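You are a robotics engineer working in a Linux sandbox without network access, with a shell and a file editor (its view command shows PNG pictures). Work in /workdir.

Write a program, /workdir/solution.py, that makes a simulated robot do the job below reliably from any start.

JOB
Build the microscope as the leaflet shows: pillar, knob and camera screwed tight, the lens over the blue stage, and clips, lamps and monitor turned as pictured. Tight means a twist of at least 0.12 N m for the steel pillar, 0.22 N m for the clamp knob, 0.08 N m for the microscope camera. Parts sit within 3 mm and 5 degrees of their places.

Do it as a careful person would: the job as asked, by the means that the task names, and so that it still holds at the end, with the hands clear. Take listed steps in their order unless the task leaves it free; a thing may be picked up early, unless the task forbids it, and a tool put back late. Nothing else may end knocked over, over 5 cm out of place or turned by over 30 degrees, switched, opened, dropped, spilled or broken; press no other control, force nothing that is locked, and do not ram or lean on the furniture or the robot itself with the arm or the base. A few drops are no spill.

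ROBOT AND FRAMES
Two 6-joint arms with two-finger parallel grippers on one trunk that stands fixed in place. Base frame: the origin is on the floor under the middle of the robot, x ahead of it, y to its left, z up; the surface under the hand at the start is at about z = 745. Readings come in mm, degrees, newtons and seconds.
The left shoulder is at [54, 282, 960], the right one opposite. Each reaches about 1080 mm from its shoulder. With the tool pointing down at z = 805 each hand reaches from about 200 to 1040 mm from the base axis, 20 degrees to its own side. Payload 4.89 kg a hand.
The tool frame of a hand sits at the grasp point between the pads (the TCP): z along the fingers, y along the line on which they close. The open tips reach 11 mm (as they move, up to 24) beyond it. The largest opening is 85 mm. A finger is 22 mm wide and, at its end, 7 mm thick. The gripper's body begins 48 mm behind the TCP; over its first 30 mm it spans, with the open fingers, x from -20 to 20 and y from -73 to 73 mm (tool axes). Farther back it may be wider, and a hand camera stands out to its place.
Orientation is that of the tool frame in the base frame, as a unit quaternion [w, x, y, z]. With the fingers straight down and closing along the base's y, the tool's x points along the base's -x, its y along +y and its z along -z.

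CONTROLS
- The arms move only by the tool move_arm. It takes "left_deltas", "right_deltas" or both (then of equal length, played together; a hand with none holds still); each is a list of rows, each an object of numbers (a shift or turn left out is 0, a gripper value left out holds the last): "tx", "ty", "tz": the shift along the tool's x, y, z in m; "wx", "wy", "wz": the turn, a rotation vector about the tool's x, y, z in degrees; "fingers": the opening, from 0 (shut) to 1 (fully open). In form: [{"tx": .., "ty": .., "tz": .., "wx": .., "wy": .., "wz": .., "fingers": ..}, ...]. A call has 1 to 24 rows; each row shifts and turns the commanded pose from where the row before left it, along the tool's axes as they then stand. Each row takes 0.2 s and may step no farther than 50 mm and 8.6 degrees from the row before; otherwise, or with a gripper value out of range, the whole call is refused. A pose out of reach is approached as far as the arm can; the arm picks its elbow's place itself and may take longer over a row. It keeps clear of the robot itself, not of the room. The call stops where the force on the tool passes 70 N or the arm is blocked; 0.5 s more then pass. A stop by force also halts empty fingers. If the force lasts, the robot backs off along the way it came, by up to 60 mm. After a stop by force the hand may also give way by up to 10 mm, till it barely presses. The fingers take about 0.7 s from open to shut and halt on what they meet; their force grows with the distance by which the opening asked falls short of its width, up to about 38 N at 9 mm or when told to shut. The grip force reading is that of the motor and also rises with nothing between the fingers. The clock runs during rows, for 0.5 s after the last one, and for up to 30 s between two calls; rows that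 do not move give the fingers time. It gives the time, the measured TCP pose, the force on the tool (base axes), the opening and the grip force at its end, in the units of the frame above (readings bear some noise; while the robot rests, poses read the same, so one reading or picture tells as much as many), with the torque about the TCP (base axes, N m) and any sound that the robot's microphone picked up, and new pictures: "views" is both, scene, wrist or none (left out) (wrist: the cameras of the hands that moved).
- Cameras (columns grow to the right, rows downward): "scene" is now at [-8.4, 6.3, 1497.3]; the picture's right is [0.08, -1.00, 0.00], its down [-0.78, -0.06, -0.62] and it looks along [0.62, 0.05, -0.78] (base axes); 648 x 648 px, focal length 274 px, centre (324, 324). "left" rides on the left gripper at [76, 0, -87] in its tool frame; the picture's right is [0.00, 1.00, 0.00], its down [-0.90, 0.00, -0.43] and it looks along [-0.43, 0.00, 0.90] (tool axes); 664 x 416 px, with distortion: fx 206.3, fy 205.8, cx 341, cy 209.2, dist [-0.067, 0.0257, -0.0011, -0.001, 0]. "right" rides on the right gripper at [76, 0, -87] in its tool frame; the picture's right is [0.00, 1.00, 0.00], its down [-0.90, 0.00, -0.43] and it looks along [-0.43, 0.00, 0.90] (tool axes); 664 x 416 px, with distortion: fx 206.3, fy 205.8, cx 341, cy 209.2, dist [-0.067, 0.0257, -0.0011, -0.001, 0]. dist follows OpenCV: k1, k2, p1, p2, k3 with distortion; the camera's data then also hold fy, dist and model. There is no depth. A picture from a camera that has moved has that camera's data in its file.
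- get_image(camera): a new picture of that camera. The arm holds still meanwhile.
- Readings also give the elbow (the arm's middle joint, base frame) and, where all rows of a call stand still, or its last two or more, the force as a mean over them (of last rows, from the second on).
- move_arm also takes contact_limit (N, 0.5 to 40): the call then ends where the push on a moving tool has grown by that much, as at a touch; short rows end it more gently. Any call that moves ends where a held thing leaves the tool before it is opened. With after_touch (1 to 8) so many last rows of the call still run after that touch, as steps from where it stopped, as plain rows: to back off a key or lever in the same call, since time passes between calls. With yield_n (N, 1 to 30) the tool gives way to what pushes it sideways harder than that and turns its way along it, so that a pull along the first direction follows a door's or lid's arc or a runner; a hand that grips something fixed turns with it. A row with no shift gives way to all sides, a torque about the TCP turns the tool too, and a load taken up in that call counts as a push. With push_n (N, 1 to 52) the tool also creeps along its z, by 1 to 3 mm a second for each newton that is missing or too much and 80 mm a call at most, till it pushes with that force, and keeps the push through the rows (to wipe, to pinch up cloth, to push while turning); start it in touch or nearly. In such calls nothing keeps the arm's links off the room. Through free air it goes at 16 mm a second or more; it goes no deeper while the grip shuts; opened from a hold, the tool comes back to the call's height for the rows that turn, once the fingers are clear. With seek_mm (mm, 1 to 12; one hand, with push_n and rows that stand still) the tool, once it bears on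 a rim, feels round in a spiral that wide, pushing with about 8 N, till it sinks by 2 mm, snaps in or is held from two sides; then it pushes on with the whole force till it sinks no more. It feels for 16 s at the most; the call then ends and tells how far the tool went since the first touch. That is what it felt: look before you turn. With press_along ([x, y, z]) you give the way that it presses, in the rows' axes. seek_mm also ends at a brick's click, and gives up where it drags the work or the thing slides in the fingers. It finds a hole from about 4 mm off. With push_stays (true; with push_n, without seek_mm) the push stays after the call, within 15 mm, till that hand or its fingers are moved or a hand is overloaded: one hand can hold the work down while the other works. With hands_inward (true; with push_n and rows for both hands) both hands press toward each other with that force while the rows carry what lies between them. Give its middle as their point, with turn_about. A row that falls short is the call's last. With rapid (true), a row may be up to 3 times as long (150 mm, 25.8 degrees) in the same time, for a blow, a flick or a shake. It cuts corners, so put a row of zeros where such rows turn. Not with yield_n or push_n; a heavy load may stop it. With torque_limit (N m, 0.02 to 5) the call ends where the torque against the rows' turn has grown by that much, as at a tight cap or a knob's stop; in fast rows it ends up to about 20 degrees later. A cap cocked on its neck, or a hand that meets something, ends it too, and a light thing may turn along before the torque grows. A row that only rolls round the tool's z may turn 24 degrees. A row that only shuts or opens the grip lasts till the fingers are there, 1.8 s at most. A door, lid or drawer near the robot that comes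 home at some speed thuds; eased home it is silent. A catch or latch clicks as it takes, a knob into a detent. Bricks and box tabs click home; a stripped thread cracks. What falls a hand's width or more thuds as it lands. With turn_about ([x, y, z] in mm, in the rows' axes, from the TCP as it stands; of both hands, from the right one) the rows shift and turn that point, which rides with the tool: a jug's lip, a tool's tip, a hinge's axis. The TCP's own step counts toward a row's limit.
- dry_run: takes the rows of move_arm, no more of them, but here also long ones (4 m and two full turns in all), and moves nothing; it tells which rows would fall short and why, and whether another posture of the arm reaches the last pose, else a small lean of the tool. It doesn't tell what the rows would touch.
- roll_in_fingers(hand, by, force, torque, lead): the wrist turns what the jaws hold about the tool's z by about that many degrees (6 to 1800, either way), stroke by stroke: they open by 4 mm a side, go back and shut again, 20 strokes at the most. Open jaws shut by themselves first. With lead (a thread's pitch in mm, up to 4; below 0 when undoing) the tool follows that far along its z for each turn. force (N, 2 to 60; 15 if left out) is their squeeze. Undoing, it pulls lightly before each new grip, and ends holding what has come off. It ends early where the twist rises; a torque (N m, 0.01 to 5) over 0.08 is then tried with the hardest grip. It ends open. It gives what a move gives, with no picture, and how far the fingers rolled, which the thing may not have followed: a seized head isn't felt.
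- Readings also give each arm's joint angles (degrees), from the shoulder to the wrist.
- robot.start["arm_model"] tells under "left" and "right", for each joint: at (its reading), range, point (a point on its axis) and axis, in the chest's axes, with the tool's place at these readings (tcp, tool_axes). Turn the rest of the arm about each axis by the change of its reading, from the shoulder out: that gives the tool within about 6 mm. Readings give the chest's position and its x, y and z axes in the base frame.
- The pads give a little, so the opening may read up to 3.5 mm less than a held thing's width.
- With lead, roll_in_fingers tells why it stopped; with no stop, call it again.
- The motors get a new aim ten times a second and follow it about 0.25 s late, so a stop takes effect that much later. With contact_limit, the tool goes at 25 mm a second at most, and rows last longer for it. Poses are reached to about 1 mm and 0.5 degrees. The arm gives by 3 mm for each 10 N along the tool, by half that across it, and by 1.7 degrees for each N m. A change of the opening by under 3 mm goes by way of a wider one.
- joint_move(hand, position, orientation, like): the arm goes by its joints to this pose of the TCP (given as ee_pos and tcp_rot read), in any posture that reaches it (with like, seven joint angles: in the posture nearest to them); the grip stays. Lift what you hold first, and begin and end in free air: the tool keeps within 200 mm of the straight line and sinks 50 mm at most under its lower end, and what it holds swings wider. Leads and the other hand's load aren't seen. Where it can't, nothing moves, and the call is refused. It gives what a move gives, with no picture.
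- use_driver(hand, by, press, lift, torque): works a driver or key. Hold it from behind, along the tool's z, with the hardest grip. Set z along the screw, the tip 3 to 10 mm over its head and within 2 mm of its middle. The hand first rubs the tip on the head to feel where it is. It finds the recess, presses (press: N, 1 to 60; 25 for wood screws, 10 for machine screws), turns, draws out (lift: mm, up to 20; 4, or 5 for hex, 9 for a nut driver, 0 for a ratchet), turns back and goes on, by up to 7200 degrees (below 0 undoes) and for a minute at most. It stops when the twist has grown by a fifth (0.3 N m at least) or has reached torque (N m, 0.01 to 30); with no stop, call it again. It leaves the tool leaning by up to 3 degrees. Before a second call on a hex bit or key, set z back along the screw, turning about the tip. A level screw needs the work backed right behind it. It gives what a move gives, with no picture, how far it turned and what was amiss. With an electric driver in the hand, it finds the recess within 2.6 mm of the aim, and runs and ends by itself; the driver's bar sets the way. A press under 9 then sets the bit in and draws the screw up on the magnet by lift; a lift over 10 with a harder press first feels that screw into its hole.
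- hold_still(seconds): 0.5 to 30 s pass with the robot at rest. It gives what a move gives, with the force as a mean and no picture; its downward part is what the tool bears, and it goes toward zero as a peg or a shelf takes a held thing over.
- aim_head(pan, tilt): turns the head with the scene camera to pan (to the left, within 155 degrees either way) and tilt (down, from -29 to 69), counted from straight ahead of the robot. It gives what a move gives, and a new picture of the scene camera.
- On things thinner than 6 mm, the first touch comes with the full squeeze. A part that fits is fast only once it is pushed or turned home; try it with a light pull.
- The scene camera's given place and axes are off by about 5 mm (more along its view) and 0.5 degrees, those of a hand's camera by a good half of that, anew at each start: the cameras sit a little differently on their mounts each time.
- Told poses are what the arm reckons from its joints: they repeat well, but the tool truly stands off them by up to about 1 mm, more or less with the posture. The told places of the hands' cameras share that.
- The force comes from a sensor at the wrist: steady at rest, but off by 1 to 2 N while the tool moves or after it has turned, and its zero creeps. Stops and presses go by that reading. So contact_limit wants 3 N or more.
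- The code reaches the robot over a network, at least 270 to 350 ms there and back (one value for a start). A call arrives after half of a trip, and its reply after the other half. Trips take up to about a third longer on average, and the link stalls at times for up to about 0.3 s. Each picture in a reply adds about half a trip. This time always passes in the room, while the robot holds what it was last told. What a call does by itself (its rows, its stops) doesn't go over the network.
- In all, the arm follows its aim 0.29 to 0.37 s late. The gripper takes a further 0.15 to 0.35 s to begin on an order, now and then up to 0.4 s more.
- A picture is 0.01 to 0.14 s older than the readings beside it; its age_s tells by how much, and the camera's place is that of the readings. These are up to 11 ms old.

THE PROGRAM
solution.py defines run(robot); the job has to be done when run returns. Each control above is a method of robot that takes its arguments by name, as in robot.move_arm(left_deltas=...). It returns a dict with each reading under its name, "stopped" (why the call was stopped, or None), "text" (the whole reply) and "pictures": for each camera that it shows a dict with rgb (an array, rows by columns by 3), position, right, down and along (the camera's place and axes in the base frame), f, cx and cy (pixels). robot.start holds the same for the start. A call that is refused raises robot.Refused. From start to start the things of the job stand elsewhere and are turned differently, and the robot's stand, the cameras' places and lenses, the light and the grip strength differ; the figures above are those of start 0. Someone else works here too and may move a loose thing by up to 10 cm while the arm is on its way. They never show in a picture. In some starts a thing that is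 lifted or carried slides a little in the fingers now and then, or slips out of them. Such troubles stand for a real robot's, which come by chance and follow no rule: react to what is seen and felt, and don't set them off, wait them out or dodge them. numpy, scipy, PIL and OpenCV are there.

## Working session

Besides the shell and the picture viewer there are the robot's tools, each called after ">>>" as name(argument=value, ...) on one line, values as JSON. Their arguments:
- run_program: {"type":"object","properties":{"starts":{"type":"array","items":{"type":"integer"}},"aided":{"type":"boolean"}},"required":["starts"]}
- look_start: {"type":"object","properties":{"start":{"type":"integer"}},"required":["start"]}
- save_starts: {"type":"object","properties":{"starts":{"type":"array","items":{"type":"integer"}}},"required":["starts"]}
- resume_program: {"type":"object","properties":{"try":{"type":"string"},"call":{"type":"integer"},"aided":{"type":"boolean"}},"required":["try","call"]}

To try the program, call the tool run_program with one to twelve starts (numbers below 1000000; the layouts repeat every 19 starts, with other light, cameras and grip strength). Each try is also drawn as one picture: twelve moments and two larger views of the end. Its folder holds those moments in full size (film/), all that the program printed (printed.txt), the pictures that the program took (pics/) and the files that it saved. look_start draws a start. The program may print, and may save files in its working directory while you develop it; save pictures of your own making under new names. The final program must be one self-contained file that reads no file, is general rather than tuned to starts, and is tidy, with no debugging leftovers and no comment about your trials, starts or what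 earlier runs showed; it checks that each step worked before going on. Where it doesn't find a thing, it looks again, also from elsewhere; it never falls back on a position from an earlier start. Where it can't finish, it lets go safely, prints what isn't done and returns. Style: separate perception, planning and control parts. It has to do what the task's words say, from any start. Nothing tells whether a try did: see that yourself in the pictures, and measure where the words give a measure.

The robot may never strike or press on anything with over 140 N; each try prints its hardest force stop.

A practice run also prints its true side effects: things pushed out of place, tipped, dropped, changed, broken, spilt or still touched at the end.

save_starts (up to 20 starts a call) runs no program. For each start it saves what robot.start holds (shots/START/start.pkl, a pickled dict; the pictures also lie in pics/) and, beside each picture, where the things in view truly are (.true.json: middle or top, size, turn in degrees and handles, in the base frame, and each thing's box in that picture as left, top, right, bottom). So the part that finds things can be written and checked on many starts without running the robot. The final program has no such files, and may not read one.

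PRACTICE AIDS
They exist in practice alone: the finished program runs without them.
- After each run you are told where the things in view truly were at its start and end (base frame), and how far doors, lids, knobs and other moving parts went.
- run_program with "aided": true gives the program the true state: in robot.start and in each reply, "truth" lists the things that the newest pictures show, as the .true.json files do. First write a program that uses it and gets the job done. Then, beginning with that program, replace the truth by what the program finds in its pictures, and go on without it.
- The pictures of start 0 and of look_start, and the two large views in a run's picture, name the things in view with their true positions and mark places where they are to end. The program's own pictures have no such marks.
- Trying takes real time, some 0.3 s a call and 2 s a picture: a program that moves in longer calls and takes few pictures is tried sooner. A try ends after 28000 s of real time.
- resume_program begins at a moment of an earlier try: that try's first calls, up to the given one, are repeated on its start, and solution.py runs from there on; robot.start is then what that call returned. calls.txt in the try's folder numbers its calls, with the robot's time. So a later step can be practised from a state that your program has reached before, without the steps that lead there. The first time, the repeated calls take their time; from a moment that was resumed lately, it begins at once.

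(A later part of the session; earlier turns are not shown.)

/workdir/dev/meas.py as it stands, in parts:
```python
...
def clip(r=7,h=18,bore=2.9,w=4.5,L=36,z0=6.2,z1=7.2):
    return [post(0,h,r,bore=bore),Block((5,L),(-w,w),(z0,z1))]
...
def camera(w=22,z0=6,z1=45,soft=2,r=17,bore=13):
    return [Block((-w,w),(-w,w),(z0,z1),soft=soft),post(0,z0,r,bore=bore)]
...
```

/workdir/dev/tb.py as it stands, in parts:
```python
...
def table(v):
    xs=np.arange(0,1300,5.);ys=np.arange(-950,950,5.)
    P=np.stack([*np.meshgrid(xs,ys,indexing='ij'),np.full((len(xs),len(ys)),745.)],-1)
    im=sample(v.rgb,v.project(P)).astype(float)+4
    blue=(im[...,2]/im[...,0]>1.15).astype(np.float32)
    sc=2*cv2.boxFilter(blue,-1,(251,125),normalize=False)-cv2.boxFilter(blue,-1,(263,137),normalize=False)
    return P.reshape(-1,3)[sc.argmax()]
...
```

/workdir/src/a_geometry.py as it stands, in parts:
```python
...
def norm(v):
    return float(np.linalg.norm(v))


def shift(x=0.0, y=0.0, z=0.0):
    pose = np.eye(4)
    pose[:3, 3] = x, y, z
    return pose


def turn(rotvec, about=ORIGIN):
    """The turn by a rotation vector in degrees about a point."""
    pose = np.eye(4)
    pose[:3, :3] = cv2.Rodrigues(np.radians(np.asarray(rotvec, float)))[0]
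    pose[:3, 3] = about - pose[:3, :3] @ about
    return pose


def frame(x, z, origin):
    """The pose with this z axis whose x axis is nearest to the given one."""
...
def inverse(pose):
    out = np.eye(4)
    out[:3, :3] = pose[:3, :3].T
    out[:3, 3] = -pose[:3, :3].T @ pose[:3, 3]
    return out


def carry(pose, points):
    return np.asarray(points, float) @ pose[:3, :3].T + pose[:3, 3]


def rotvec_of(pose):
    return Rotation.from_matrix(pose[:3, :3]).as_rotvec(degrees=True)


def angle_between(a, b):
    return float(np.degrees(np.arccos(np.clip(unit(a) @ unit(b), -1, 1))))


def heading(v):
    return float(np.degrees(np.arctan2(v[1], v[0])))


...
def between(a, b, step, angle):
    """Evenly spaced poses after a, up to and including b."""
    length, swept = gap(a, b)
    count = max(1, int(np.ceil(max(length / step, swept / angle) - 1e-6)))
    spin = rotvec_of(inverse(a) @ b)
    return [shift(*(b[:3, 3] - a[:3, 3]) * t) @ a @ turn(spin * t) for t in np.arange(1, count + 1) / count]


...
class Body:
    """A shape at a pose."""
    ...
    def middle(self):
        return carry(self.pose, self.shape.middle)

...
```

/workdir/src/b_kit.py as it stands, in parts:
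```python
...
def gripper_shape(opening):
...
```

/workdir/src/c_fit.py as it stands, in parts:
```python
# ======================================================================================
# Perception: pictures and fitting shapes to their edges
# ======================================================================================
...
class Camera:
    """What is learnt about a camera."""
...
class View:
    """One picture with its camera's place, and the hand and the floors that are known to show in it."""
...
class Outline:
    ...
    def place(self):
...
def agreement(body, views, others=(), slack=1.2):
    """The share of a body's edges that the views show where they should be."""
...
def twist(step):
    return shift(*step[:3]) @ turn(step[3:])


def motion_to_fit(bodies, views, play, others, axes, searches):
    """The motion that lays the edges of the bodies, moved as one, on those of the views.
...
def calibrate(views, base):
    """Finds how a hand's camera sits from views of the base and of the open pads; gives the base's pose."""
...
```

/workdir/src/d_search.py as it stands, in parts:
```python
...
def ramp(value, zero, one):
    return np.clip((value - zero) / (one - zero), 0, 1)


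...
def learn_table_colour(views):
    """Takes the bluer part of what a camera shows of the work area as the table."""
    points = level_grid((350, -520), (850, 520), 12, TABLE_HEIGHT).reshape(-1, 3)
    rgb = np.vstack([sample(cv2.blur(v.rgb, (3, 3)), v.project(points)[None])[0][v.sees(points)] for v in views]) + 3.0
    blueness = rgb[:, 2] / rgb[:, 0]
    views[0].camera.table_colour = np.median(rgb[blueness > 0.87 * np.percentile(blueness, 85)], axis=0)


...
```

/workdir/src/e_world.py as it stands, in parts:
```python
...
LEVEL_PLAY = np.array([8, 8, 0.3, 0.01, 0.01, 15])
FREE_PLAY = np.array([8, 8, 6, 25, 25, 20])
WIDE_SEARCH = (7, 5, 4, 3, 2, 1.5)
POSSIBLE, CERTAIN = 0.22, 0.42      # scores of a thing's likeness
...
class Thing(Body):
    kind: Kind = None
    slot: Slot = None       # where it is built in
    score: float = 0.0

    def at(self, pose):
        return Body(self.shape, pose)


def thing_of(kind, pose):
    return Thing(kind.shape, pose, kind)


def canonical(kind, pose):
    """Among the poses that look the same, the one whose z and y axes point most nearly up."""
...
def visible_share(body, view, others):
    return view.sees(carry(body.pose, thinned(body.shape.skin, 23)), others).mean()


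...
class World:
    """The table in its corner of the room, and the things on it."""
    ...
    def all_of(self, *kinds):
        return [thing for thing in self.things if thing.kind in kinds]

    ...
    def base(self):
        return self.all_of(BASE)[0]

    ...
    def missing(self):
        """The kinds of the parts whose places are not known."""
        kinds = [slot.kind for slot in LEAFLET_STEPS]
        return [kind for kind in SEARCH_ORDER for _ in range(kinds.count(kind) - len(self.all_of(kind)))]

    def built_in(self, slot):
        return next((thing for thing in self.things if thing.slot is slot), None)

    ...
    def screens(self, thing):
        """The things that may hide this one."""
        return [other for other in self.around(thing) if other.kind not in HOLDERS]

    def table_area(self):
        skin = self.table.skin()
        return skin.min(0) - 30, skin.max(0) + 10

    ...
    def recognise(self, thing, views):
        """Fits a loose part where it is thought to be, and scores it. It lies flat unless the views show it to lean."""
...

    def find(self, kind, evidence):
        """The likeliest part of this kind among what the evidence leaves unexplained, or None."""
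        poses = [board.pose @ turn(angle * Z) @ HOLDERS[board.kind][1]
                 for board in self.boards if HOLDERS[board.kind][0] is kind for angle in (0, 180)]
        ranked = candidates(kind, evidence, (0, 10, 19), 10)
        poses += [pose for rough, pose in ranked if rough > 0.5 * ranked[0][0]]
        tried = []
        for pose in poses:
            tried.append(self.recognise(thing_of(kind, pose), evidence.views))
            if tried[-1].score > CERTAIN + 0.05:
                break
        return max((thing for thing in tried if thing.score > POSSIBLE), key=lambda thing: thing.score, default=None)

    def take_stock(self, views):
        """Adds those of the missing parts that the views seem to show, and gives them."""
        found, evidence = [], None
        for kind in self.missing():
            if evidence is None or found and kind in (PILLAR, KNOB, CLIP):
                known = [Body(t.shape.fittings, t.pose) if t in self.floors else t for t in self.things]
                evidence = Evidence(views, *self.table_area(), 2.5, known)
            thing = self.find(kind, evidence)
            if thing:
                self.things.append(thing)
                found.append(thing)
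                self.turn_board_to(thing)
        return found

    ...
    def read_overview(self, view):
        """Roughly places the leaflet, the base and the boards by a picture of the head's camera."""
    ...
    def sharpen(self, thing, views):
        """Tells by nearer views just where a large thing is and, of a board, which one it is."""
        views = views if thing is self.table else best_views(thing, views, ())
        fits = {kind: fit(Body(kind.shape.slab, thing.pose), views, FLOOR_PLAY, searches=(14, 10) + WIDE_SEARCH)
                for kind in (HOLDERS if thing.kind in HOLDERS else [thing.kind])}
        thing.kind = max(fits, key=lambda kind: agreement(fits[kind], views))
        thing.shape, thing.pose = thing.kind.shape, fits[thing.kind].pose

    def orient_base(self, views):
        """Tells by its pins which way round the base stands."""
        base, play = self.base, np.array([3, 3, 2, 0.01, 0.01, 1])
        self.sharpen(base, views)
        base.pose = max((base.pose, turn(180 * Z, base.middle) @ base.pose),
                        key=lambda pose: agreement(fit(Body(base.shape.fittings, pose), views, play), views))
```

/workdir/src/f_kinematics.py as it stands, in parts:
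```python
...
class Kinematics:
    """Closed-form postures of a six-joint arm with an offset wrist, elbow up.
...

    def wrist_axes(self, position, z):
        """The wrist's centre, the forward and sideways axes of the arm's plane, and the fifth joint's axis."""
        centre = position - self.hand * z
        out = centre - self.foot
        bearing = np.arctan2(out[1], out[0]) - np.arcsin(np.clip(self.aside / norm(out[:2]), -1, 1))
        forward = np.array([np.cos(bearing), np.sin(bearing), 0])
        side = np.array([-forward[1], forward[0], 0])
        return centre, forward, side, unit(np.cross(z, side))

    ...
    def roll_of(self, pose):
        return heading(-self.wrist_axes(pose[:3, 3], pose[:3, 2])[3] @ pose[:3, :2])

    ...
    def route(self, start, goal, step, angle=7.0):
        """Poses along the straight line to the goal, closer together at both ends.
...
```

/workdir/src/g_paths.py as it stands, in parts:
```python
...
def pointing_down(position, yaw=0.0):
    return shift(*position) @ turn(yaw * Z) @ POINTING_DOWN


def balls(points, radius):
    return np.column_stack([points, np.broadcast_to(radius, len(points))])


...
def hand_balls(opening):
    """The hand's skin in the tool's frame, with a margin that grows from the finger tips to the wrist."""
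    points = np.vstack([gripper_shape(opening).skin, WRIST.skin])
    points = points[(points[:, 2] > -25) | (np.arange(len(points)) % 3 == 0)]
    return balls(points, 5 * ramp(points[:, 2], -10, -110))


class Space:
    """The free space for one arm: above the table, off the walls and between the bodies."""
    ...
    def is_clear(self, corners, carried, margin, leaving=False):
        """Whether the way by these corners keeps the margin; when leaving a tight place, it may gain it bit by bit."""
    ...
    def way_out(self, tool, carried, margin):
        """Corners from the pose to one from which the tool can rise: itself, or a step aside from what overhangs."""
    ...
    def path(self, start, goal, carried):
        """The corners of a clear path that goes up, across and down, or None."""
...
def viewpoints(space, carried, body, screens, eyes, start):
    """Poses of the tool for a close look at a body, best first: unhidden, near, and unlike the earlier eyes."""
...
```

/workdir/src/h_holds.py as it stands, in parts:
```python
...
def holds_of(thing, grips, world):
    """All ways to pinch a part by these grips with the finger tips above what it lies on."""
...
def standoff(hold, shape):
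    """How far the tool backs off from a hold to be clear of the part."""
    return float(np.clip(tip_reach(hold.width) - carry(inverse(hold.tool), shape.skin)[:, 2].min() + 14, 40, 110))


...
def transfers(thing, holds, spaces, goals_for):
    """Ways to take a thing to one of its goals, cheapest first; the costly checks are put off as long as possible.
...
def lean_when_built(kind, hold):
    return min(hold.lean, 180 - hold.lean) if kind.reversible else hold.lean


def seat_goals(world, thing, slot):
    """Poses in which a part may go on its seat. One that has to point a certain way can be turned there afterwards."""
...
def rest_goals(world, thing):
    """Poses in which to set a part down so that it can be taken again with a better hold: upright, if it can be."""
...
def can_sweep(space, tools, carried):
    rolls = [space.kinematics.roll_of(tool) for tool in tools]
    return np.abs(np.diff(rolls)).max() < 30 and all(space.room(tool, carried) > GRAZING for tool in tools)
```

```bash
cd /workdir && cat > src/i_arm.py <<'E'


# ======================================================================================
# Control: one arm
# ======================================================================================

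MOST_ROWS = 24
LONGEST_STEP, WIDEST_TURN = 45.0, 8.4


class Mishap(Exception):
    """A step went otherwise than planned."""


class Slip(Mishap):
    """The held part has left the fingers."""


def row_between(a, b):
    change = inverse(a) @ b
    return dict(zip(("tx", "ty", "tz", "wx", "wy", "wz"), map(float, [*change[:3, 3] / 1000, *rotvec_of(change)])))


class Arm:
    """Moves one arm. Rows count from the commanded pose, which the robot doesn't tell, so `aim` keeps track of it."""

    def __init__(self, robot, side):
        self.robot, self.side = robot, side
        self.kinematics = Kinematics(robot.start["arm_model"][side], np.array(robot.start["chest position"]))
        self.camera = Camera()
        self.load, self.hold = None, None
        self.note(robot.start)
        self.aim = self.told

    def note(self, reply):
        w, x, y, z = reply[f"{self.side}_tcp_rot"]
        self.told = shift(*reply[f"{self.side}_ee_pos"]) @ turn(Rotation.from_quat([x, y, z, w]).as_rotvec(degrees=True))
        self.opening = reply[f"{self.side}_opening"]
        self.force, self.torque = (np.array(reply[f"{self.side}_{name}"]) for name in ("wrist_force", "torque"))

    @property
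    def pose(self):
        return self.camera.bias @ self.told

    @property
    def aimed(self):
        return self.camera.bias @ self.aim

    @property
    def hand(self):
        return Body(gripper_shape(round(self.opening)), self.pose)

    @property
    def carried(self):
        """Balls, in the tool's frame, that cover the hand and its load."""
        load = [balls(carry(inverse(self.hold.tool), self.load.shape.skin), 0)] if self.load else []
        return np.vstack([hand_balls(round(self.opening))] + load)

    def send(self, rows, **options):
        reply = self.robot.move_arm(**{f"{self.side}_deltas": rows}, **options)
        self.note(reply)
        if self.load:
            self.load.pose = self.pose @ inverse(self.hold.tool)
        return reply

    def check_load(self):
        if self.load and self.opening < self.hold.width - min(6, self.hold.width * 0.7):
            raise Slip(f"the {self.load.kind.name} slipped out of the fingers")

    def follow(self, poses, **options):
        """Sends the tool through the poses, and tells whether it got to the last one without a touch."""
        aims = [self.aim]
        for pose in poses:
            aims += between(aims[-1], inverse(self.camera.bias) @ pose, LONGEST_STEP, WIDEST_TURN)
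        for first in range(0, len(aims) - 1, MOST_ROWS):
            stretch = aims[first:first + MOST_ROWS + 1]
            reply = self.send([row_between(a, b) for a, b in zip(stretch, stretch[1:])], **options)
            stop, self.aim = reply["stopped"], stretch[-1]
            if stop and "row's line" in stop:
                line = [pose for a, b in zip(stretch, stretch[1:]) for pose in [a] + between(a, b, 0.1, 0.1)]
                self.aim = min(line, key=lambda pose: norm((pose - self.told) * [50, 50, 50, 1]))
            elif stop:
                self.aim = self.told
            if stop and "asked" in stop:
                return False
            if stop:
                self.send([{}] * 4)
            self.check_load()
            if stop or "out of reach" in reply["text"]:
                raise Mishap(stop or "a pose was out of reach")
        return True

    def travel(self, corners, step=35.0):
        """Goes by the corners through free air. The longer the way, the more the aim is corrected by the readings."""
        poses = [self.aimed]
        for corner in corners:
            if max(gap(poses[-1], corner)) > 0.3:
                poses += self.kinematics.route(poses[-1], corner, step)
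        self.follow(poses[1:] + poses[-1:])
        length = sum(gap(a, b)[0] for a, b in zip(poses, poses[1:]))
        error = inverse(self.aim) @ self.told
        self.aim = self.aim @ shift(*error[:3, 3] * (0.35 + 0.55 * ramp(length, 30, 300))) @ turn(0.35 * rotvec_of(error))

    def creep(self, goal, step, force=5.0):
        """Goes straight toward the goal till something is touched; tells whether it got there."""
        return self.follow(between(self.aimed, goal, step, 2.0), contact_limit=force)

    def set_fingers(self, *openings):
        self.send([{"fingers": float(np.clip(opening / FULL_OPENING, 0, 1))} for opening in openings] + [{}])

    def pinch(self, width):
        """Shuts the fingers gently, and tells whether they met something of this width."""
        self.set_fingers(*(width + spare for spare in (3.5, 0, -4, -12)))
        self.send([{}])
        return -min(4.5, 0.7 * width) < self.opening - width < 2.5

    def seek(self, force):
        """Feels round for the hole under the load and pushes the load into it."""
        down = [float(part) for part in -self.pose[2, :3]]
        self.send([{}] * 4, push_n=force, seek_mm=3.5, press_along=down)
        self.aim = self.told
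        self.check_load()

    def roll(self, angle, thread):
        """Screws what is between the fingers, and tells whether it came tight."""
        reply = self.robot.roll_in_fingers(hand=self.side, by=angle, force=30, torque=thread.torque,
                                           lead=float(np.copysign(thread.pitch, angle)))
        self.note(reply)
        self.aim = self.told
        if reply["stopped"] and "twist" not in reply["stopped"]:
            raise Mishap(reply["stopped"])
        return bool(reply["stopped"])

    def press_and_twist(self, force):
        """Turns what the fingers hold by a little while bearing on it, and gives the twist that it took."""
        self.send([{"wz": 1.5}] * 10, push_n=force, push_stays=True)
        self.aim = self.told
        return self.torque[2]

    def can_reach(self, corners):
        """Asks the robot whether the arm gets to these poses without meeting itself."""
        poses = [self.aimed]
        for corner in corners:
            poses += self.kinematics.route(poses[-1], corner, 500, 120)[2:-3] + [corner]
        rows = [row_between(a, b) for a, b in zip(poses, poses[1:])]
        return "fall short" not in self.robot.dry_run(**{f"{self.side}_deltas": rows[:MOST_ROWS]})["text"]

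    def picture(self, floors):
        picture = self.send([{}], views="wrist")["pictures"][self.side]
        self.check_load()
        return View(picture, self.camera, Body(self.hand.shape, self.told), floors)
E
python3 - <<'E'
p='/workdir/src/e_world.py'; s=open(p).read()
s+='''
    def carried_by(self, host):
        """A part of the assembly with all that is built on it."""
        return [host] + [rider for thing in self.things if thing.slot and thing.slot.host is host.kind
                         for rider in self.carried_by(thing)]

    def track(self, thing, views):
        """Refits a part of the assembly, and before it those that it stands on."""
        if thing.slot:
            self.track(self.all_of(thing.slot.host)[0], views)
        group = self.carried_by(thing)
        others = [other for other in self.screens(thing) if other not in group]
        play, searches = (SEATED_PLAY, (4, 3, 2, 1.5)) if thing.slot else (BASE_PLAY, WIDE_SEARCH)
        play = play * [1, 1, 1, 1, 1, bool(thing.kind.period)]
        motion = motion_to_fit(group, views, play, others, thing.pose, searches)
        for member in group:
            member.pose = motion @ member.pose
        thing.score = agreement(thing, views, self.screens(thing))

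    def track_seated(self, thing, views):
        """Fits a part that should be on its seat, but may stand too high or be turned."""
        others = self.screens(thing)
        self.things.remove(thing)
        host = self.all_of(thing.slot.host)[0]
        on_host = inverse(host.pose) @ thing.pose
        self.track(host, views)
        self.things.append(thing)
        starts = [host.pose @ on_host @ turn(yaw * Z) for yaw in ((0, -20, 20, -40, 40) if thing.kind.period else (0,))]
        fits = [fit(thing.at(pose), views, SEATED_PLAY * [1, 1, 8, 1, 1, 4], others, pose, WIDE_SEARCH) for pose in starts]
        best = max(fits, key=lambda body: agreement(body, views, others))
        motion, thing.score = best.pose @ inverse(thing.pose), agreement(best, views, others)
        for member in self.carried_by(thing):
            member.pose = motion @ member.pose

    def gone_from(self, view):
        """The loose parts that this view would show plainly if they were still in their places."""
        gone = []
        for thing in self.loose_parts:
            others = self.screens(thing)
            if 90 < norm(thing.middle - view.eye) < 330 and visible_share(thing, view, others) > 0.85:
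                if agreement(fit(thing, [view], LEVEL_PLAY / 4, others), [view], others) < POSSIBLE:
                    gone.append(thing)
        return gone


def pose_in_hand(load, view):
    """Where a held part is: just where it was gripped, unless the view shows that it slid."""
    axes = view.hand.pose @ shift(z=10)
    kept = fit(load, [view], KEPT_PLAY, axes=axes, searches=(3, 2, 1.5))
    starts = [axes @ twist(step) @ inverse(axes) @ load.pose for step in np.vstack([np.zeros(6), SLIDES, -SLIDES])]
    slid = max((fit(load.at(start), [view], SLID_PLAY, axes=axes, searches=WIDE_SEARCH) for start in starts),
               key=lambda body: agreement(body, [view]))
    return slid.pose if agreement(slid, [view]) > agreement(kept, [view]) + 0.08 else kept.pose
'''
s=s.replace('''WIDE_SEARCH =''','''BASE_PLAY = np.array([6, 6, 0.3, 0.001, 0.001, 4])
SEATED_PLAY = np.array([0.15, 0.15, 0.1, 0.001, 0.001, 3])
KEPT_PLAY = np.array([0.3, 0.1, 0.03, 0.1, 0.3, 4])
SLID_PLAY = np.array([5, 0.2, 5, 1, 10, 10])
SLIDES = np.array([[5, 0, 0, 0, 0, 0], [0, 0, 6, 0, 0, 0], [0, 0, 0, 0, 10, 0], [0, 0, 0, 0, 0, 12]])
WIDE_SEARCH =''',1)
open(p,'w').write(s)
E
cat > src/j_lookout.py <<'E'


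# ======================================================================================
# Control: moving about and looking
# ======================================================================================

REST_HEIGHT, SURVEY_HEIGHT = TABLE_HEIGHT + 300, TABLE_HEIGHT + 215
LIKELY = 0.33       # the least likeness of a part seen from near by


class Lookout:
    """Moves the arms about the table, one at a time, and keeps the world up to date with what their cameras see."""

    def __init__(self, robot):
        self.robot, self.head = robot, Camera()
        self.arms = [Arm(robot, side) for side in ("left", "right")]
        self.world = World(View(robot.start["pictures"]["scene"], self.head))
        self.active = None

    def over_table(self, arm, ahead, outward, height, yaw=0.0):
        x, y, _ = self.world.table.pose[:3, 3]
        return pointing_down((max(x + ahead, 380), y + outward * np.sign(arm.kinematics.foot[1]), height), yaw)

    def rest_pose(self, arm):
        return self.over_table(arm, -150, 390, REST_HEIGHT)

    def arm_cost(self, arm, place):
        outward = (place[1] - self.world.table.pose[1, 3]) * np.sign(arm.kinematics.foot[1])
        return 2.5 * ramp(outward, 0, -350) + 0.3 * (arm is not self.active)

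    def arm_for(self, place):
        return min(self.arms, key=lambda arm: self.arm_cost(arm, place) - 9 * bool(arm.load))

    def space(self, arm, without=None):
        bodies = [thing for thing in self.world.things if thing not in (arm.load, without)]
        return Space(arm.kinematics, self.world.table, bodies + [other.hand for other in self.arms if other is not arm])

    def use(self, arm):
        """Sends the arm that was at work to its rest, unless it is this one."""
        if self.active not in (arm, None):
            self.go(self.active, [self.rest_pose(self.active)])
        self.active = arm

    def go(self, arm, goals):
        """Takes the tool to the first of the goals to which there is a clear path."""
        self.use(arm)
        space = self.space(arm)
        for goal in itertools.islice(goals, 8):
            if corners := space.path(arm.aimed, goal, arm.carried):
                return arm.travel(corners)
        raise Mishap("there is no clear path")

    def look(self, arm):
        view = arm.picture(self.world.floors)
        if arm.load:
            view.load = arm.load.at(arm.load.pose)
        return view

    def look_from(self, arm, pose):
        self.go(arm, [shift(-0.5 * rise, 0, rise) @ pose for rise in range(0, 160, 30)])
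        return self.look(arm)

    def look_at(self, arm, thing, earlier=()):
        eyes = [view.eye for view in earlier]
        self.go(arm, viewpoints(self.space(arm), arm.carried, thing, self.world.screens(thing), eyes, arm.aimed))
        return self.look(arm)

    def sweep(self, arm, yaw=0.0):
        """Views of the arm's half of the table, from the outside in."""
        places = (-160, 390), (70, 390), (70, 130), (-160, 130)
        return [self.look_from(arm, self.over_table(arm, *place, SURVEY_HEIGHT, yaw)) for place in places]

    def overview(self):
        sight = self.world.table.pose[:3, 3] - self.robot.start["pictures"]["scene"]["position"]
        reply = self.robot.aim_head(pan=heading(sight), tilt=angle_between(sight, Z) - 90)
        return View(reply["pictures"]["scene"], self.head)

    def survey(self):
        """Finds everything on the table, and learns on the way how the hands' cameras sit."""
        world, views = self.world, []
        for arm in self.arms:
            arm.travel([shift(z=max(0, REST_HEIGHT - arm.pose[2, 3])) @ arm.pose, self.rest_pose(arm)])
        world.read_overview(self.overview())
        for arm in self.arms[::-1]:
            own = self.sweep(arm)
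            own += [self.look_from(arm, pointing_down((*world.base.middle[:2], SURVEY_HEIGHT - 30), yaw))
                    for yaw in (-100, 0, 100)]
            learn_table_colour(own)
            if not views:
                world.orient_base(own[-3:])
            seen_at = calibrate(own[-4:], world.base)
            if not views:
                world.base.pose = shift(z=TABLE_HEIGHT - seen_at[2, 3]) @ seen_at
            arm.camera.bias = shift(*(world.base.pose - seen_at)[:3, 3])
            views += own
        for thing in [world.table] + world.all_of(LEAFLET, *HOLDERS):
            world.sharpen(thing, views)
        self.search(views)

    def examine(self, thing, count=2):
        """Looks closely at a loose part and refits it. Gives the views."""
        arm, views = self.arm_for(thing.middle), []
        for _ in range(count):
            views.append(self.look_at(arm, thing, views))
        self.world.recognise(thing, views)
        return views

    def take_stock(self, views):
        """Finds missing parts in the views and checks the doubtful ones from near by; those views are added."""
        refuted = []
        for _ in range(3):
            for thing in self.world.take_stock(views, refuted):
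                if thing.score < CERTAIN:
                    guess = replace(thing)
                    views += self.examine(thing)
                    if thing.score < LIKELY:
                        self.world.things.remove(thing)
                        refuted.append(guess)
            if not refuted:
                break

    def search(self, views, near=None):
        """Looks for the missing parts: in these views, round a place, then all over the table and from other sides."""
        def round_about(yaws, out):
            centre = np.clip(near[:2], *(corner[:2] + side * 130 for corner, side in zip(self.world.table_area(), (1, -1))))
            return [self.look_from(self.arm_for(near), pointing_down((*centre, SURVEY_HEIGHT), yaw) @ shift(x=out))
                    for yaw in yaws]

        def further_views():
            if near is not None:
                yield round_about((-80, 80), 20)
            for yaw in (0, 70, -70)[near is None:]:
                for arm in sorted(self.arms, key=lambda arm: arm is not self.active):
                    yield self.sweep(arm, yaw)

        more = further_views()
        views = list(views) + (next(more) if near is not None or not views else [])
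        while True:
            self.take_stock(views)
            if not self.world.missing():
                return
            new = next(more, None)
            if new is None:
                return
            views = views[-14:] + new

    def lose(self, things, views=()):
        """Forgets where these parts were and searches for them."""
        for thing in things:
            self.world.things.remove(thing)
        self.search(views, things[0].middle)
E
python3 - <<'E'
p='/workdir/src/e_world.py'; s=open(p).read()
s=s.replace("def find(self, kind, evidence):","def find(self, kind, evidence, refuted):")
s=s.replace('''            tried.append(self.recognise(thing_of(kind, pose), evidence.views))
''','''            tried.append(self.recognise(thing_of(kind, pose), evidence.views))
            if any(guess.kind is kind and norm(guess.middle - tried[-1].middle) < 12 for guess in refuted):
                tried[-1].score *= 0.6
''')
s=s.replace("def take_stock(self, views):","def take_stock(self, views, refuted=()):").replace("self.find(kind, evidence)","self.find(kind, evidence, refuted)")
open(p,'w').write(s)
E
cat > src/k_fitter.py <<'E'


# ======================================================================================
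# Control: handling the parts
# ======================================================================================

HOVER = 16          # height of a part over its host before it goes on
REGRIP_COST = 5.5   # a dearer way to the seat is worse than setting the part down and taking it anew


class Fitter:
    """Takes parts, puts them on their seats, turns them and screws them tight."""

    def __init__(self, lookout):
        self.lookout, self.world = lookout, lookout.world

    def spaces(self, thing):
        return {arm: (self.lookout.space(arm, thing), self.lookout.arm_cost(arm, thing.middle))
                for arm in self.lookout.arms}

    def workable(self, plans, thing, hover, limit=np.inf):
        """The first of the plans for which there are clear paths that the arm can follow, or None."""
        failed = []
        for cost, plan in plans:
            if cost > limit or len(failed) > 25:
                break
            hold, arm = plan.hold, plan.arm
            take, leave = plan.take.pose @ hold.tool, plan.leave.pose @ hold.tool
            if any(other is arm and sum(gap(pose, bad)) < 12 for other, bad in failed for pose in (take, leave)):
                continue
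            space, back = self.lookout.space(arm, thing), shift(z=-standoff(hold, thing.shape))
            loaded = np.vstack([hand_balls(hold.width), balls(carry(inverse(hold.tool), thing.shape.skin), 0)])
            if not (space.way_out(take @ back, hand_balls(plan.take.opening), 3)
                    and (not hover or space.way_out(shift(z=3) @ take, loaded, 3)) and self.in_reach(arm, take, back)):
                failed.append((arm, take))
            elif not (space.way_out(leave @ back, hand_balls(plan.leave.opening), 3)
                      and (not hover or space.way_out(shift(z=hover) @ leave, loaded, 3))
                      and self.in_reach(arm, leave, back)):
                failed.append((arm, leave))
            else:
                return plan
        return None

    def in_reach(self, arm, tool, back):
        self.lookout.use(arm)
        return arm.can_reach([shift(z=60) @ tool @ back, tool @ back, tool, shift(z=100) @ tool])

    def bring(self, thing, slot):
        """Takes a loose part to its slot, or else to a place where it can be gripped better."""
        kind, world = thing.kind, self.world
        views = self.lookout.examine(thing, 1 if thing.pose[2, 2] > 0.999 and not kind.twins else 2)
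        self.expect(thing, views)
        holds = holds_of(thing, kind.grips, world)
        direct = [hold for hold in holds if lean_when_built(kind, hold) <= kind.lean]

        def to_seat(limit):
            plans = transfers(thing, direct, self.spaces(thing), seat_goals(world, thing, slot))
            return self.workable(plans, thing, kind.entry + HOVER, limit)

        plan = to_seat(REGRIP_COST + 3 * thing.set_downs)
        aside = not plan and self.workable(transfers(thing, holds, self.spaces(thing), rest_goals(world, thing)),
                                           thing, HOVER)
        plan = plan or aside or to_seat(np.inf)
        if not plan:
            raise Mishap(f"there is no way to take the {kind.name}")
        self.pick(plan, thing, views)
        if aside:
            self.set_down(plan)
        else:
            self.put_on(plan, slot)

    def expect(self, thing, views):
        """Makes sure that a part and its neighbours are still where they were thought to be."""
        gone = self.world.gone_from(views[-1])
        gone = [thing] * bool(thing.score < LIKELY and thing not in gone and not thing.slot) + gone
        if gone:
            self.lookout.lose(gone, views[-1:])
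            raise Mishap(f"the {gone[0].kind.name} was not where it had been seen")

    def approach(self, plan, thing):
        """Brings the open fingers before a part, and gives the view from there."""
        self.lookout.use(plan.arm)
        tool = thing.pose @ plan.hold.tool @ shift(z=-standoff(plan.hold, thing.shape))
        plan.arm.set_fingers(plan.take.opening)
        self.lookout.go(plan.arm, [tool])
        return self.lookout.look(plan.arm)

    def reach_round(self, plan, thing):
        """Slides the open fingers round a part."""
        arm, tool = plan.arm, thing.pose @ plan.hold.tool
        arm.travel([tool @ shift(z=6 - standoff(plan.hold, thing.shape))], 8)
        if not (arm.creep(tool @ shift(z=-12), 3) and arm.creep(tool, 1.5, 4)):
            if gap(arm.pose, tool)[0] > 2.5:
                raise Mishap(f"the fingers met something on their way round the {thing.kind.name}")
            arm.follow([shift(z=1) @ arm.aimed])

    def pick(self, plan, thing, views):
        arm, planned = plan.arm, thing.pose
        views = [view for view in views if view.camera is arm.camera] + [self.approach(plan, thing)]
        self.world.confirm(thing, views)
        self.expect(thing, views)
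        if max(gap(planned, thing.pose)) > 5:
            raise Mishap(f"the {thing.kind.name} lies otherwise than it seemed")
        self.reach_round(plan, thing)
        grip = arm.pose
        if not arm.pinch(plan.hold.width):
            raise Mishap(f"the fingers did not close on the {thing.kind.name} as they should")
        off = inverse(thing.pose @ plan.hold.tool) @ grip
        arm.load, arm.hold = thing, replace(plan.hold, tool=plan.hold.tool @ shift(off[0, 3], 0, off[2, 3]))
        space = self.lookout.space(arm)
        rise = next((rise for rise in (24, 10) if space.is_clear([grip, shift(z=rise) @ grip], arm.carried, 3, True)), 3)
        arm.travel([shift(z=rise) @ arm.aimed], 4)

    def look_with_load(self, arm):
        """Takes a view, and finds in it how the load lies in the fingers."""
        view = self.lookout.look(arm)
        view.load = None
        arm.load.pose = pose_in_hand(arm.load, view)
        arm.hold = replace(arm.hold, tool=inverse(arm.load.pose) @ arm.pose)
        view.load = arm.load.at(arm.load.pose)
        return view

    def let_go(self, plan, thing):
        arm, arm.load = plan.arm, None
        arm.set_fingers(plan.hold.width - 2, plan.hold.width + 3, plan.leave.opening)
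        arm.travel([arm.aimed @ shift(z=-standoff(plan.hold, thing.shape))], 8)

    def set_down(self, plan):
        arm, thing, goal = plan.arm, plan.arm.load, plan.leave.pose
        self.lookout.go(arm, [shift(z=HOVER) @ goal @ arm.hold.tool])
        self.look_with_load(arm)
        arm.travel([shift(z=8) @ goal @ arm.hold.tool], 5)
        arm.creep(shift(z=-3) @ goal @ arm.hold.tool, 0.8, 3.5)
        self.let_go(plan, thing)
        thing.pose, thing.set_downs = canonical(thing.kind, goal), thing.set_downs + 1

    def put_on(self, plan, slot):
        arm, thing, world, kind = plan.arm, plan.arm.load, self.world, slot.kind
        on_seat, host = inverse(world.seat(slot)) @ plan.leave.pose, world.all_of(slot.host)[0]

        def tool_at(height):
            return shift(z=height) @ world.seat(slot) @ on_seat @ arm.hold.tool

        self.lookout.go(arm, [tool_at(kind.entry + HOVER + rise) for rise in (30, 0)])
        for height in (HOVER, 5):
            world.track(host, [self.look_with_load(arm)])
            arm.travel([tool_at(kind.entry + height)], 8)
        height = self.lower(arm, kind, tool_at(0))
        thing.slot = slot
        self.let_go(plan, thing)
        thing.pose = shift(z=height if kind.thread else 0) @ canonical(kind, world.seat(slot) @ on_seat)

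    def lower(self, arm, kind, seated):
        """Pushes the load gently down to its seat, feeling for the hole if it catches. Gives the height that is left."""
        def height():
            return arm.pose[2, 3] - seated[2, 3]

        def down_to(level, step):
            drop = arm.aimed[2, 3] - seated[2, 3] - level
            return drop < 0.5 or arm.creep(shift(z=-drop) @ arm.aimed, step)

        home = kind.proud + np.clip((kind.entry - kind.proud) / 2, 1.8, 3)
        for _ in range(4):
            stages = [(max(kind.entry - 19, kind.proud - 1.5), 1), (kind.proud + 8, 3), (kind.proud - 1.5, 1)]
            if all(down_to(*stage) for stage in stages) or height() < home:
                return height()
            arm.seek(8)
            if height() < home:
                return height()
        raise Mishap(f"the {kind.name} does not go down to its seat")

    def inspect(self, thing, count):
        """Looks at a built-in part and refits it."""
        arm, views = self.lookout.arm_for(thing.middle), []
        for _ in range(count):
            views.append(self.lookout.look_at(arm, thing, views))
        self.world.track_seated(thing, views)
        return views

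    def swivel(self, thing, angle, views):
        """Turns a part on its pin, by the whole angle or as far as one hold allows."""
        kind = thing.kind
        clamped = kind is FOCUS_ARM and len(self.world.carried_by(thing)) > 1
        shares = (1, 0.7, 0.5, 0.3) if abs(angle) > 30 else (1,)
        goals = [(3 * (1 - share), thing.pose @ turn(share * angle * Z)) for share in shares]

        def turned(plan):
            return angle * shares[[goal is plan.leave.pose for _, goal in goals].index(True)]

        def sweeps(plan):
            tools = [pose @ plan.hold.tool for pose in [thing.pose] + arc(thing.pose, turned(plan), 8)]
            return can_sweep(self.lookout.space(plan.arm, thing), tools, hand_balls(plan.hold.width))

        holds = holds_of(thing, [RING_GRIP] if clamped else kind.grips[:2 if kind is LAMP else 1], self.world)
        plans = transfers(thing, holds, self.spaces(thing), lambda arm, hold: goals)
        plan = self.workable((option for option in plans if sweeps(option[1])), thing, 0)
        if not plan:
            raise Mishap(f"there is no way to turn the {kind.name}")
        self.grip_seated(plan, thing, views)
        if not plan.arm.pinch(plan.hold.width):
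            raise Mishap(f"the fingers did not close on the {kind.name} as they should")
        held = inverse(thing.pose) @ plan.arm.aimed
        poses = arc(thing.pose, turned(plan), 0.5 if clamped else 4)
        plan.arm.follow([pose @ held for pose in poses])
        self.world.move(thing, poses[-1])
        self.let_go(plan, thing)

    def grip_seated(self, plan, thing, views):
        views = [view for view in views if view.camera is plan.arm.camera] + [self.approach(plan, thing)]
        self.world.track(thing, views)
        self.reach_round(plan, thing)

    def screw(self, thing, views):
        """Screws a part down till it takes its thread's torque."""
        kind, thread = thing.kind, thing.kind.thread

        def stay(arm, hold):
            return [(abs(arm.kinematics.roll_of(thing.pose @ hold.tool) - 60) / 60, thing.pose)]

        holds = [hold for hold in holds_of(thing, kind.grips, self.world) if hold.lean < 1]
        plan = self.workable(transfers(thing, holds, self.spaces(thing), stay), thing, 0)
        if not plan:
            raise Mishap(f"there is no way to screw the {kind.name}")
        arm = plan.arm
        self.grip_seated(plan, thing, views)
        calls = int(np.ceil(kind.proud / thread.pitch / 2))
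        tight = any(arm.roll(720, thread) for _ in range(calls if thread.press else calls + 2))
        if thread.press and not tight and arm.pinch(plan.hold.width):
            idle = arm.torque[2]
            twists = [arm.press_and_twist(thread.press) - min(idle, 0.03) for _ in range(3)]
            tight = max(twists) > thread.torque
            arm.set_fingers(plan.leave.opening + 6)
        arm.travel([arm.aimed @ shift(z=-standoff(plan.hold, thing.shape))], 8)
        seat = self.world.seat(thing.slot)
        self.world.move(thing, frame(arm.pose[:3, 0], Z, seat[:3, 3]) if kind.period else seat)
        thing.tight = tight
        if not tight:
            raise Mishap(f"the {kind.name} did not come tight")
E
python3 - <<'E'
p='/workdir/src/e_world.py'; s=open(p).read()
s=s.replace('''    score: float = 0.0

''','''    score: float = 0.0      # how well the last views of it agreed with its pose
    tight: bool = False
    set_downs: int = 0

''',1)
s=s.replace('''    def track(self, thing, views):''','''    def move(self, host, pose):
        motion = pose @ inverse(host.pose)
        for thing in self.carried_by(host):
            thing.pose = motion @ thing.pose

    def confirm(self, thing, views):
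        """Refits a loose part without turning it over, and scores it by the newest view."""
        others = self.screens(thing)
        play = LEVEL_PLAY * [1, 1, 1, 1, 1, bool(thing.kind.period) or abs(thing.pose[2, 2]) < 0.9]
        thing.pose = fit(thing, views, play, others).pose
        shown = visible_share(thing, views[-1], others) > 0.4
        thing.score = agreement(thing, views[-1:] if shown else views, others, slack=1.8)

    def track(self, thing, views):''')
s=s.replace('''        motion = motion_to_fit(group, views, play, others, thing.pose, searches)
        for member in group:
            member.pose = motion @ member.pose
''','''        self.move(thing, motion_to_fit(group, views, play, others, thing.pose, searches) @ thing.pose)
''')
s=s.replace('''        motion, thing.score = best.pose @ inverse(thing.pose), agreement(best, views, others)
        for member in self.carried_by(thing):
            member.pose = motion @ member.pose
''','''        thing.score = agreement(best, views, others)
        self.move(thing, best.pose)
''')
open(p,'w').write(s)
E
cat > src/l_job.py <<'E'


# ======================================================================================
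# The job
# ======================================================================================

ATTEMPTS = 12       # actions spent on one step of the leaflet before it is given up


class Job:
    """Works through the leaflet, and looks at each step's result before it goes on."""

    def __init__(self, robot):
        self.robot = robot
        self.lookout = Lookout(robot)
        self.world, self.fitter = self.lookout.world, Fitter(self.lookout)

    def misturn(self, thing):
        """The angle by which a built-in part still has to be turned, if that is more than its slot allows."""
        angle = heading((inverse(thing.pose) @ self.world.seat(thing.slot))[:2, 0])
        return angle if thing.slot.slack and abs(angle) > thing.slot.slack else 0.0

    def fault(self, slot):
        thing = self.world.built_in(slot)
        if thing is None:
            return "is not in its place"
        if slot.kind.thread and not thing.tight:
            return "is not tight"
        return "is not turned as pictured" if self.misturn(thing) else None

    def fetch(self, slot):
        if not any(thing.kind is slot.kind for thing in self.world.loose_parts):
            self.lookout.search([])
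        parts = [thing for thing in self.world.loose_parts if thing.kind is slot.kind]
        if not parts:
            raise Mishap(f"no {slot.kind.name} is to be seen")
        self.fitter.bring(max(parts, key=lambda thing: (thing.set_downs, thing.score)), slot)

    def check(self, thing):
        """Looks whether a part sits on its seat; if not, it counts as loose again. Gives the views."""
        kind = thing.kind
        views = self.fitter.inspect(thing, 2 if thing.slot.slack else 1)
        if thing.score < POSSIBLE:
            views = self.fitter.inspect(thing, 3)
        if thing.score < POSSIBLE:
            self.lookout.lose(self.world.carried_by(thing), views)
            raise Mishap(f"the {kind.name} is not on its seat")
        return views

    def advance(self, slot):
        """Does the next thing that a step of the leaflet needs, and tells whether the step was already done."""
        thing = self.world.built_in(slot)
        if thing is None:
            self.fetch(slot)
            return False
        views = self.check(thing)
        if slot.kind.thread and not thing.tight:
            self.fitter.screw(thing, views)
        elif self.misturn(thing):
            self.fitter.swivel(thing, self.misturn(thing), views)
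        else:
            return True
        return False

    def recover(self, mishap):
        raise mishap

    def complete(self, slot):
        for _ in range(ATTEMPTS):
            try:
                if self.advance(slot):
                    return True
            except Mishap as mishap:
                print(f"{mishap}; trying again")
                self.recover(mishap)
        return False

    def do(self):
        self.lookout.survey()
        for slot in LEAFLET_STEPS:
            if not self.complete(slot):
                break
        self.lookout.use(None)
        for slot in LEAFLET_STEPS:
            if self.fault(slot):
                print(f"Not done: the {slot.kind.name} {self.fault(slot)}.")


def run(robot):
    cv2.setNumThreads(1)
    Job(robot).do()
E
```

```text
(no output)
```

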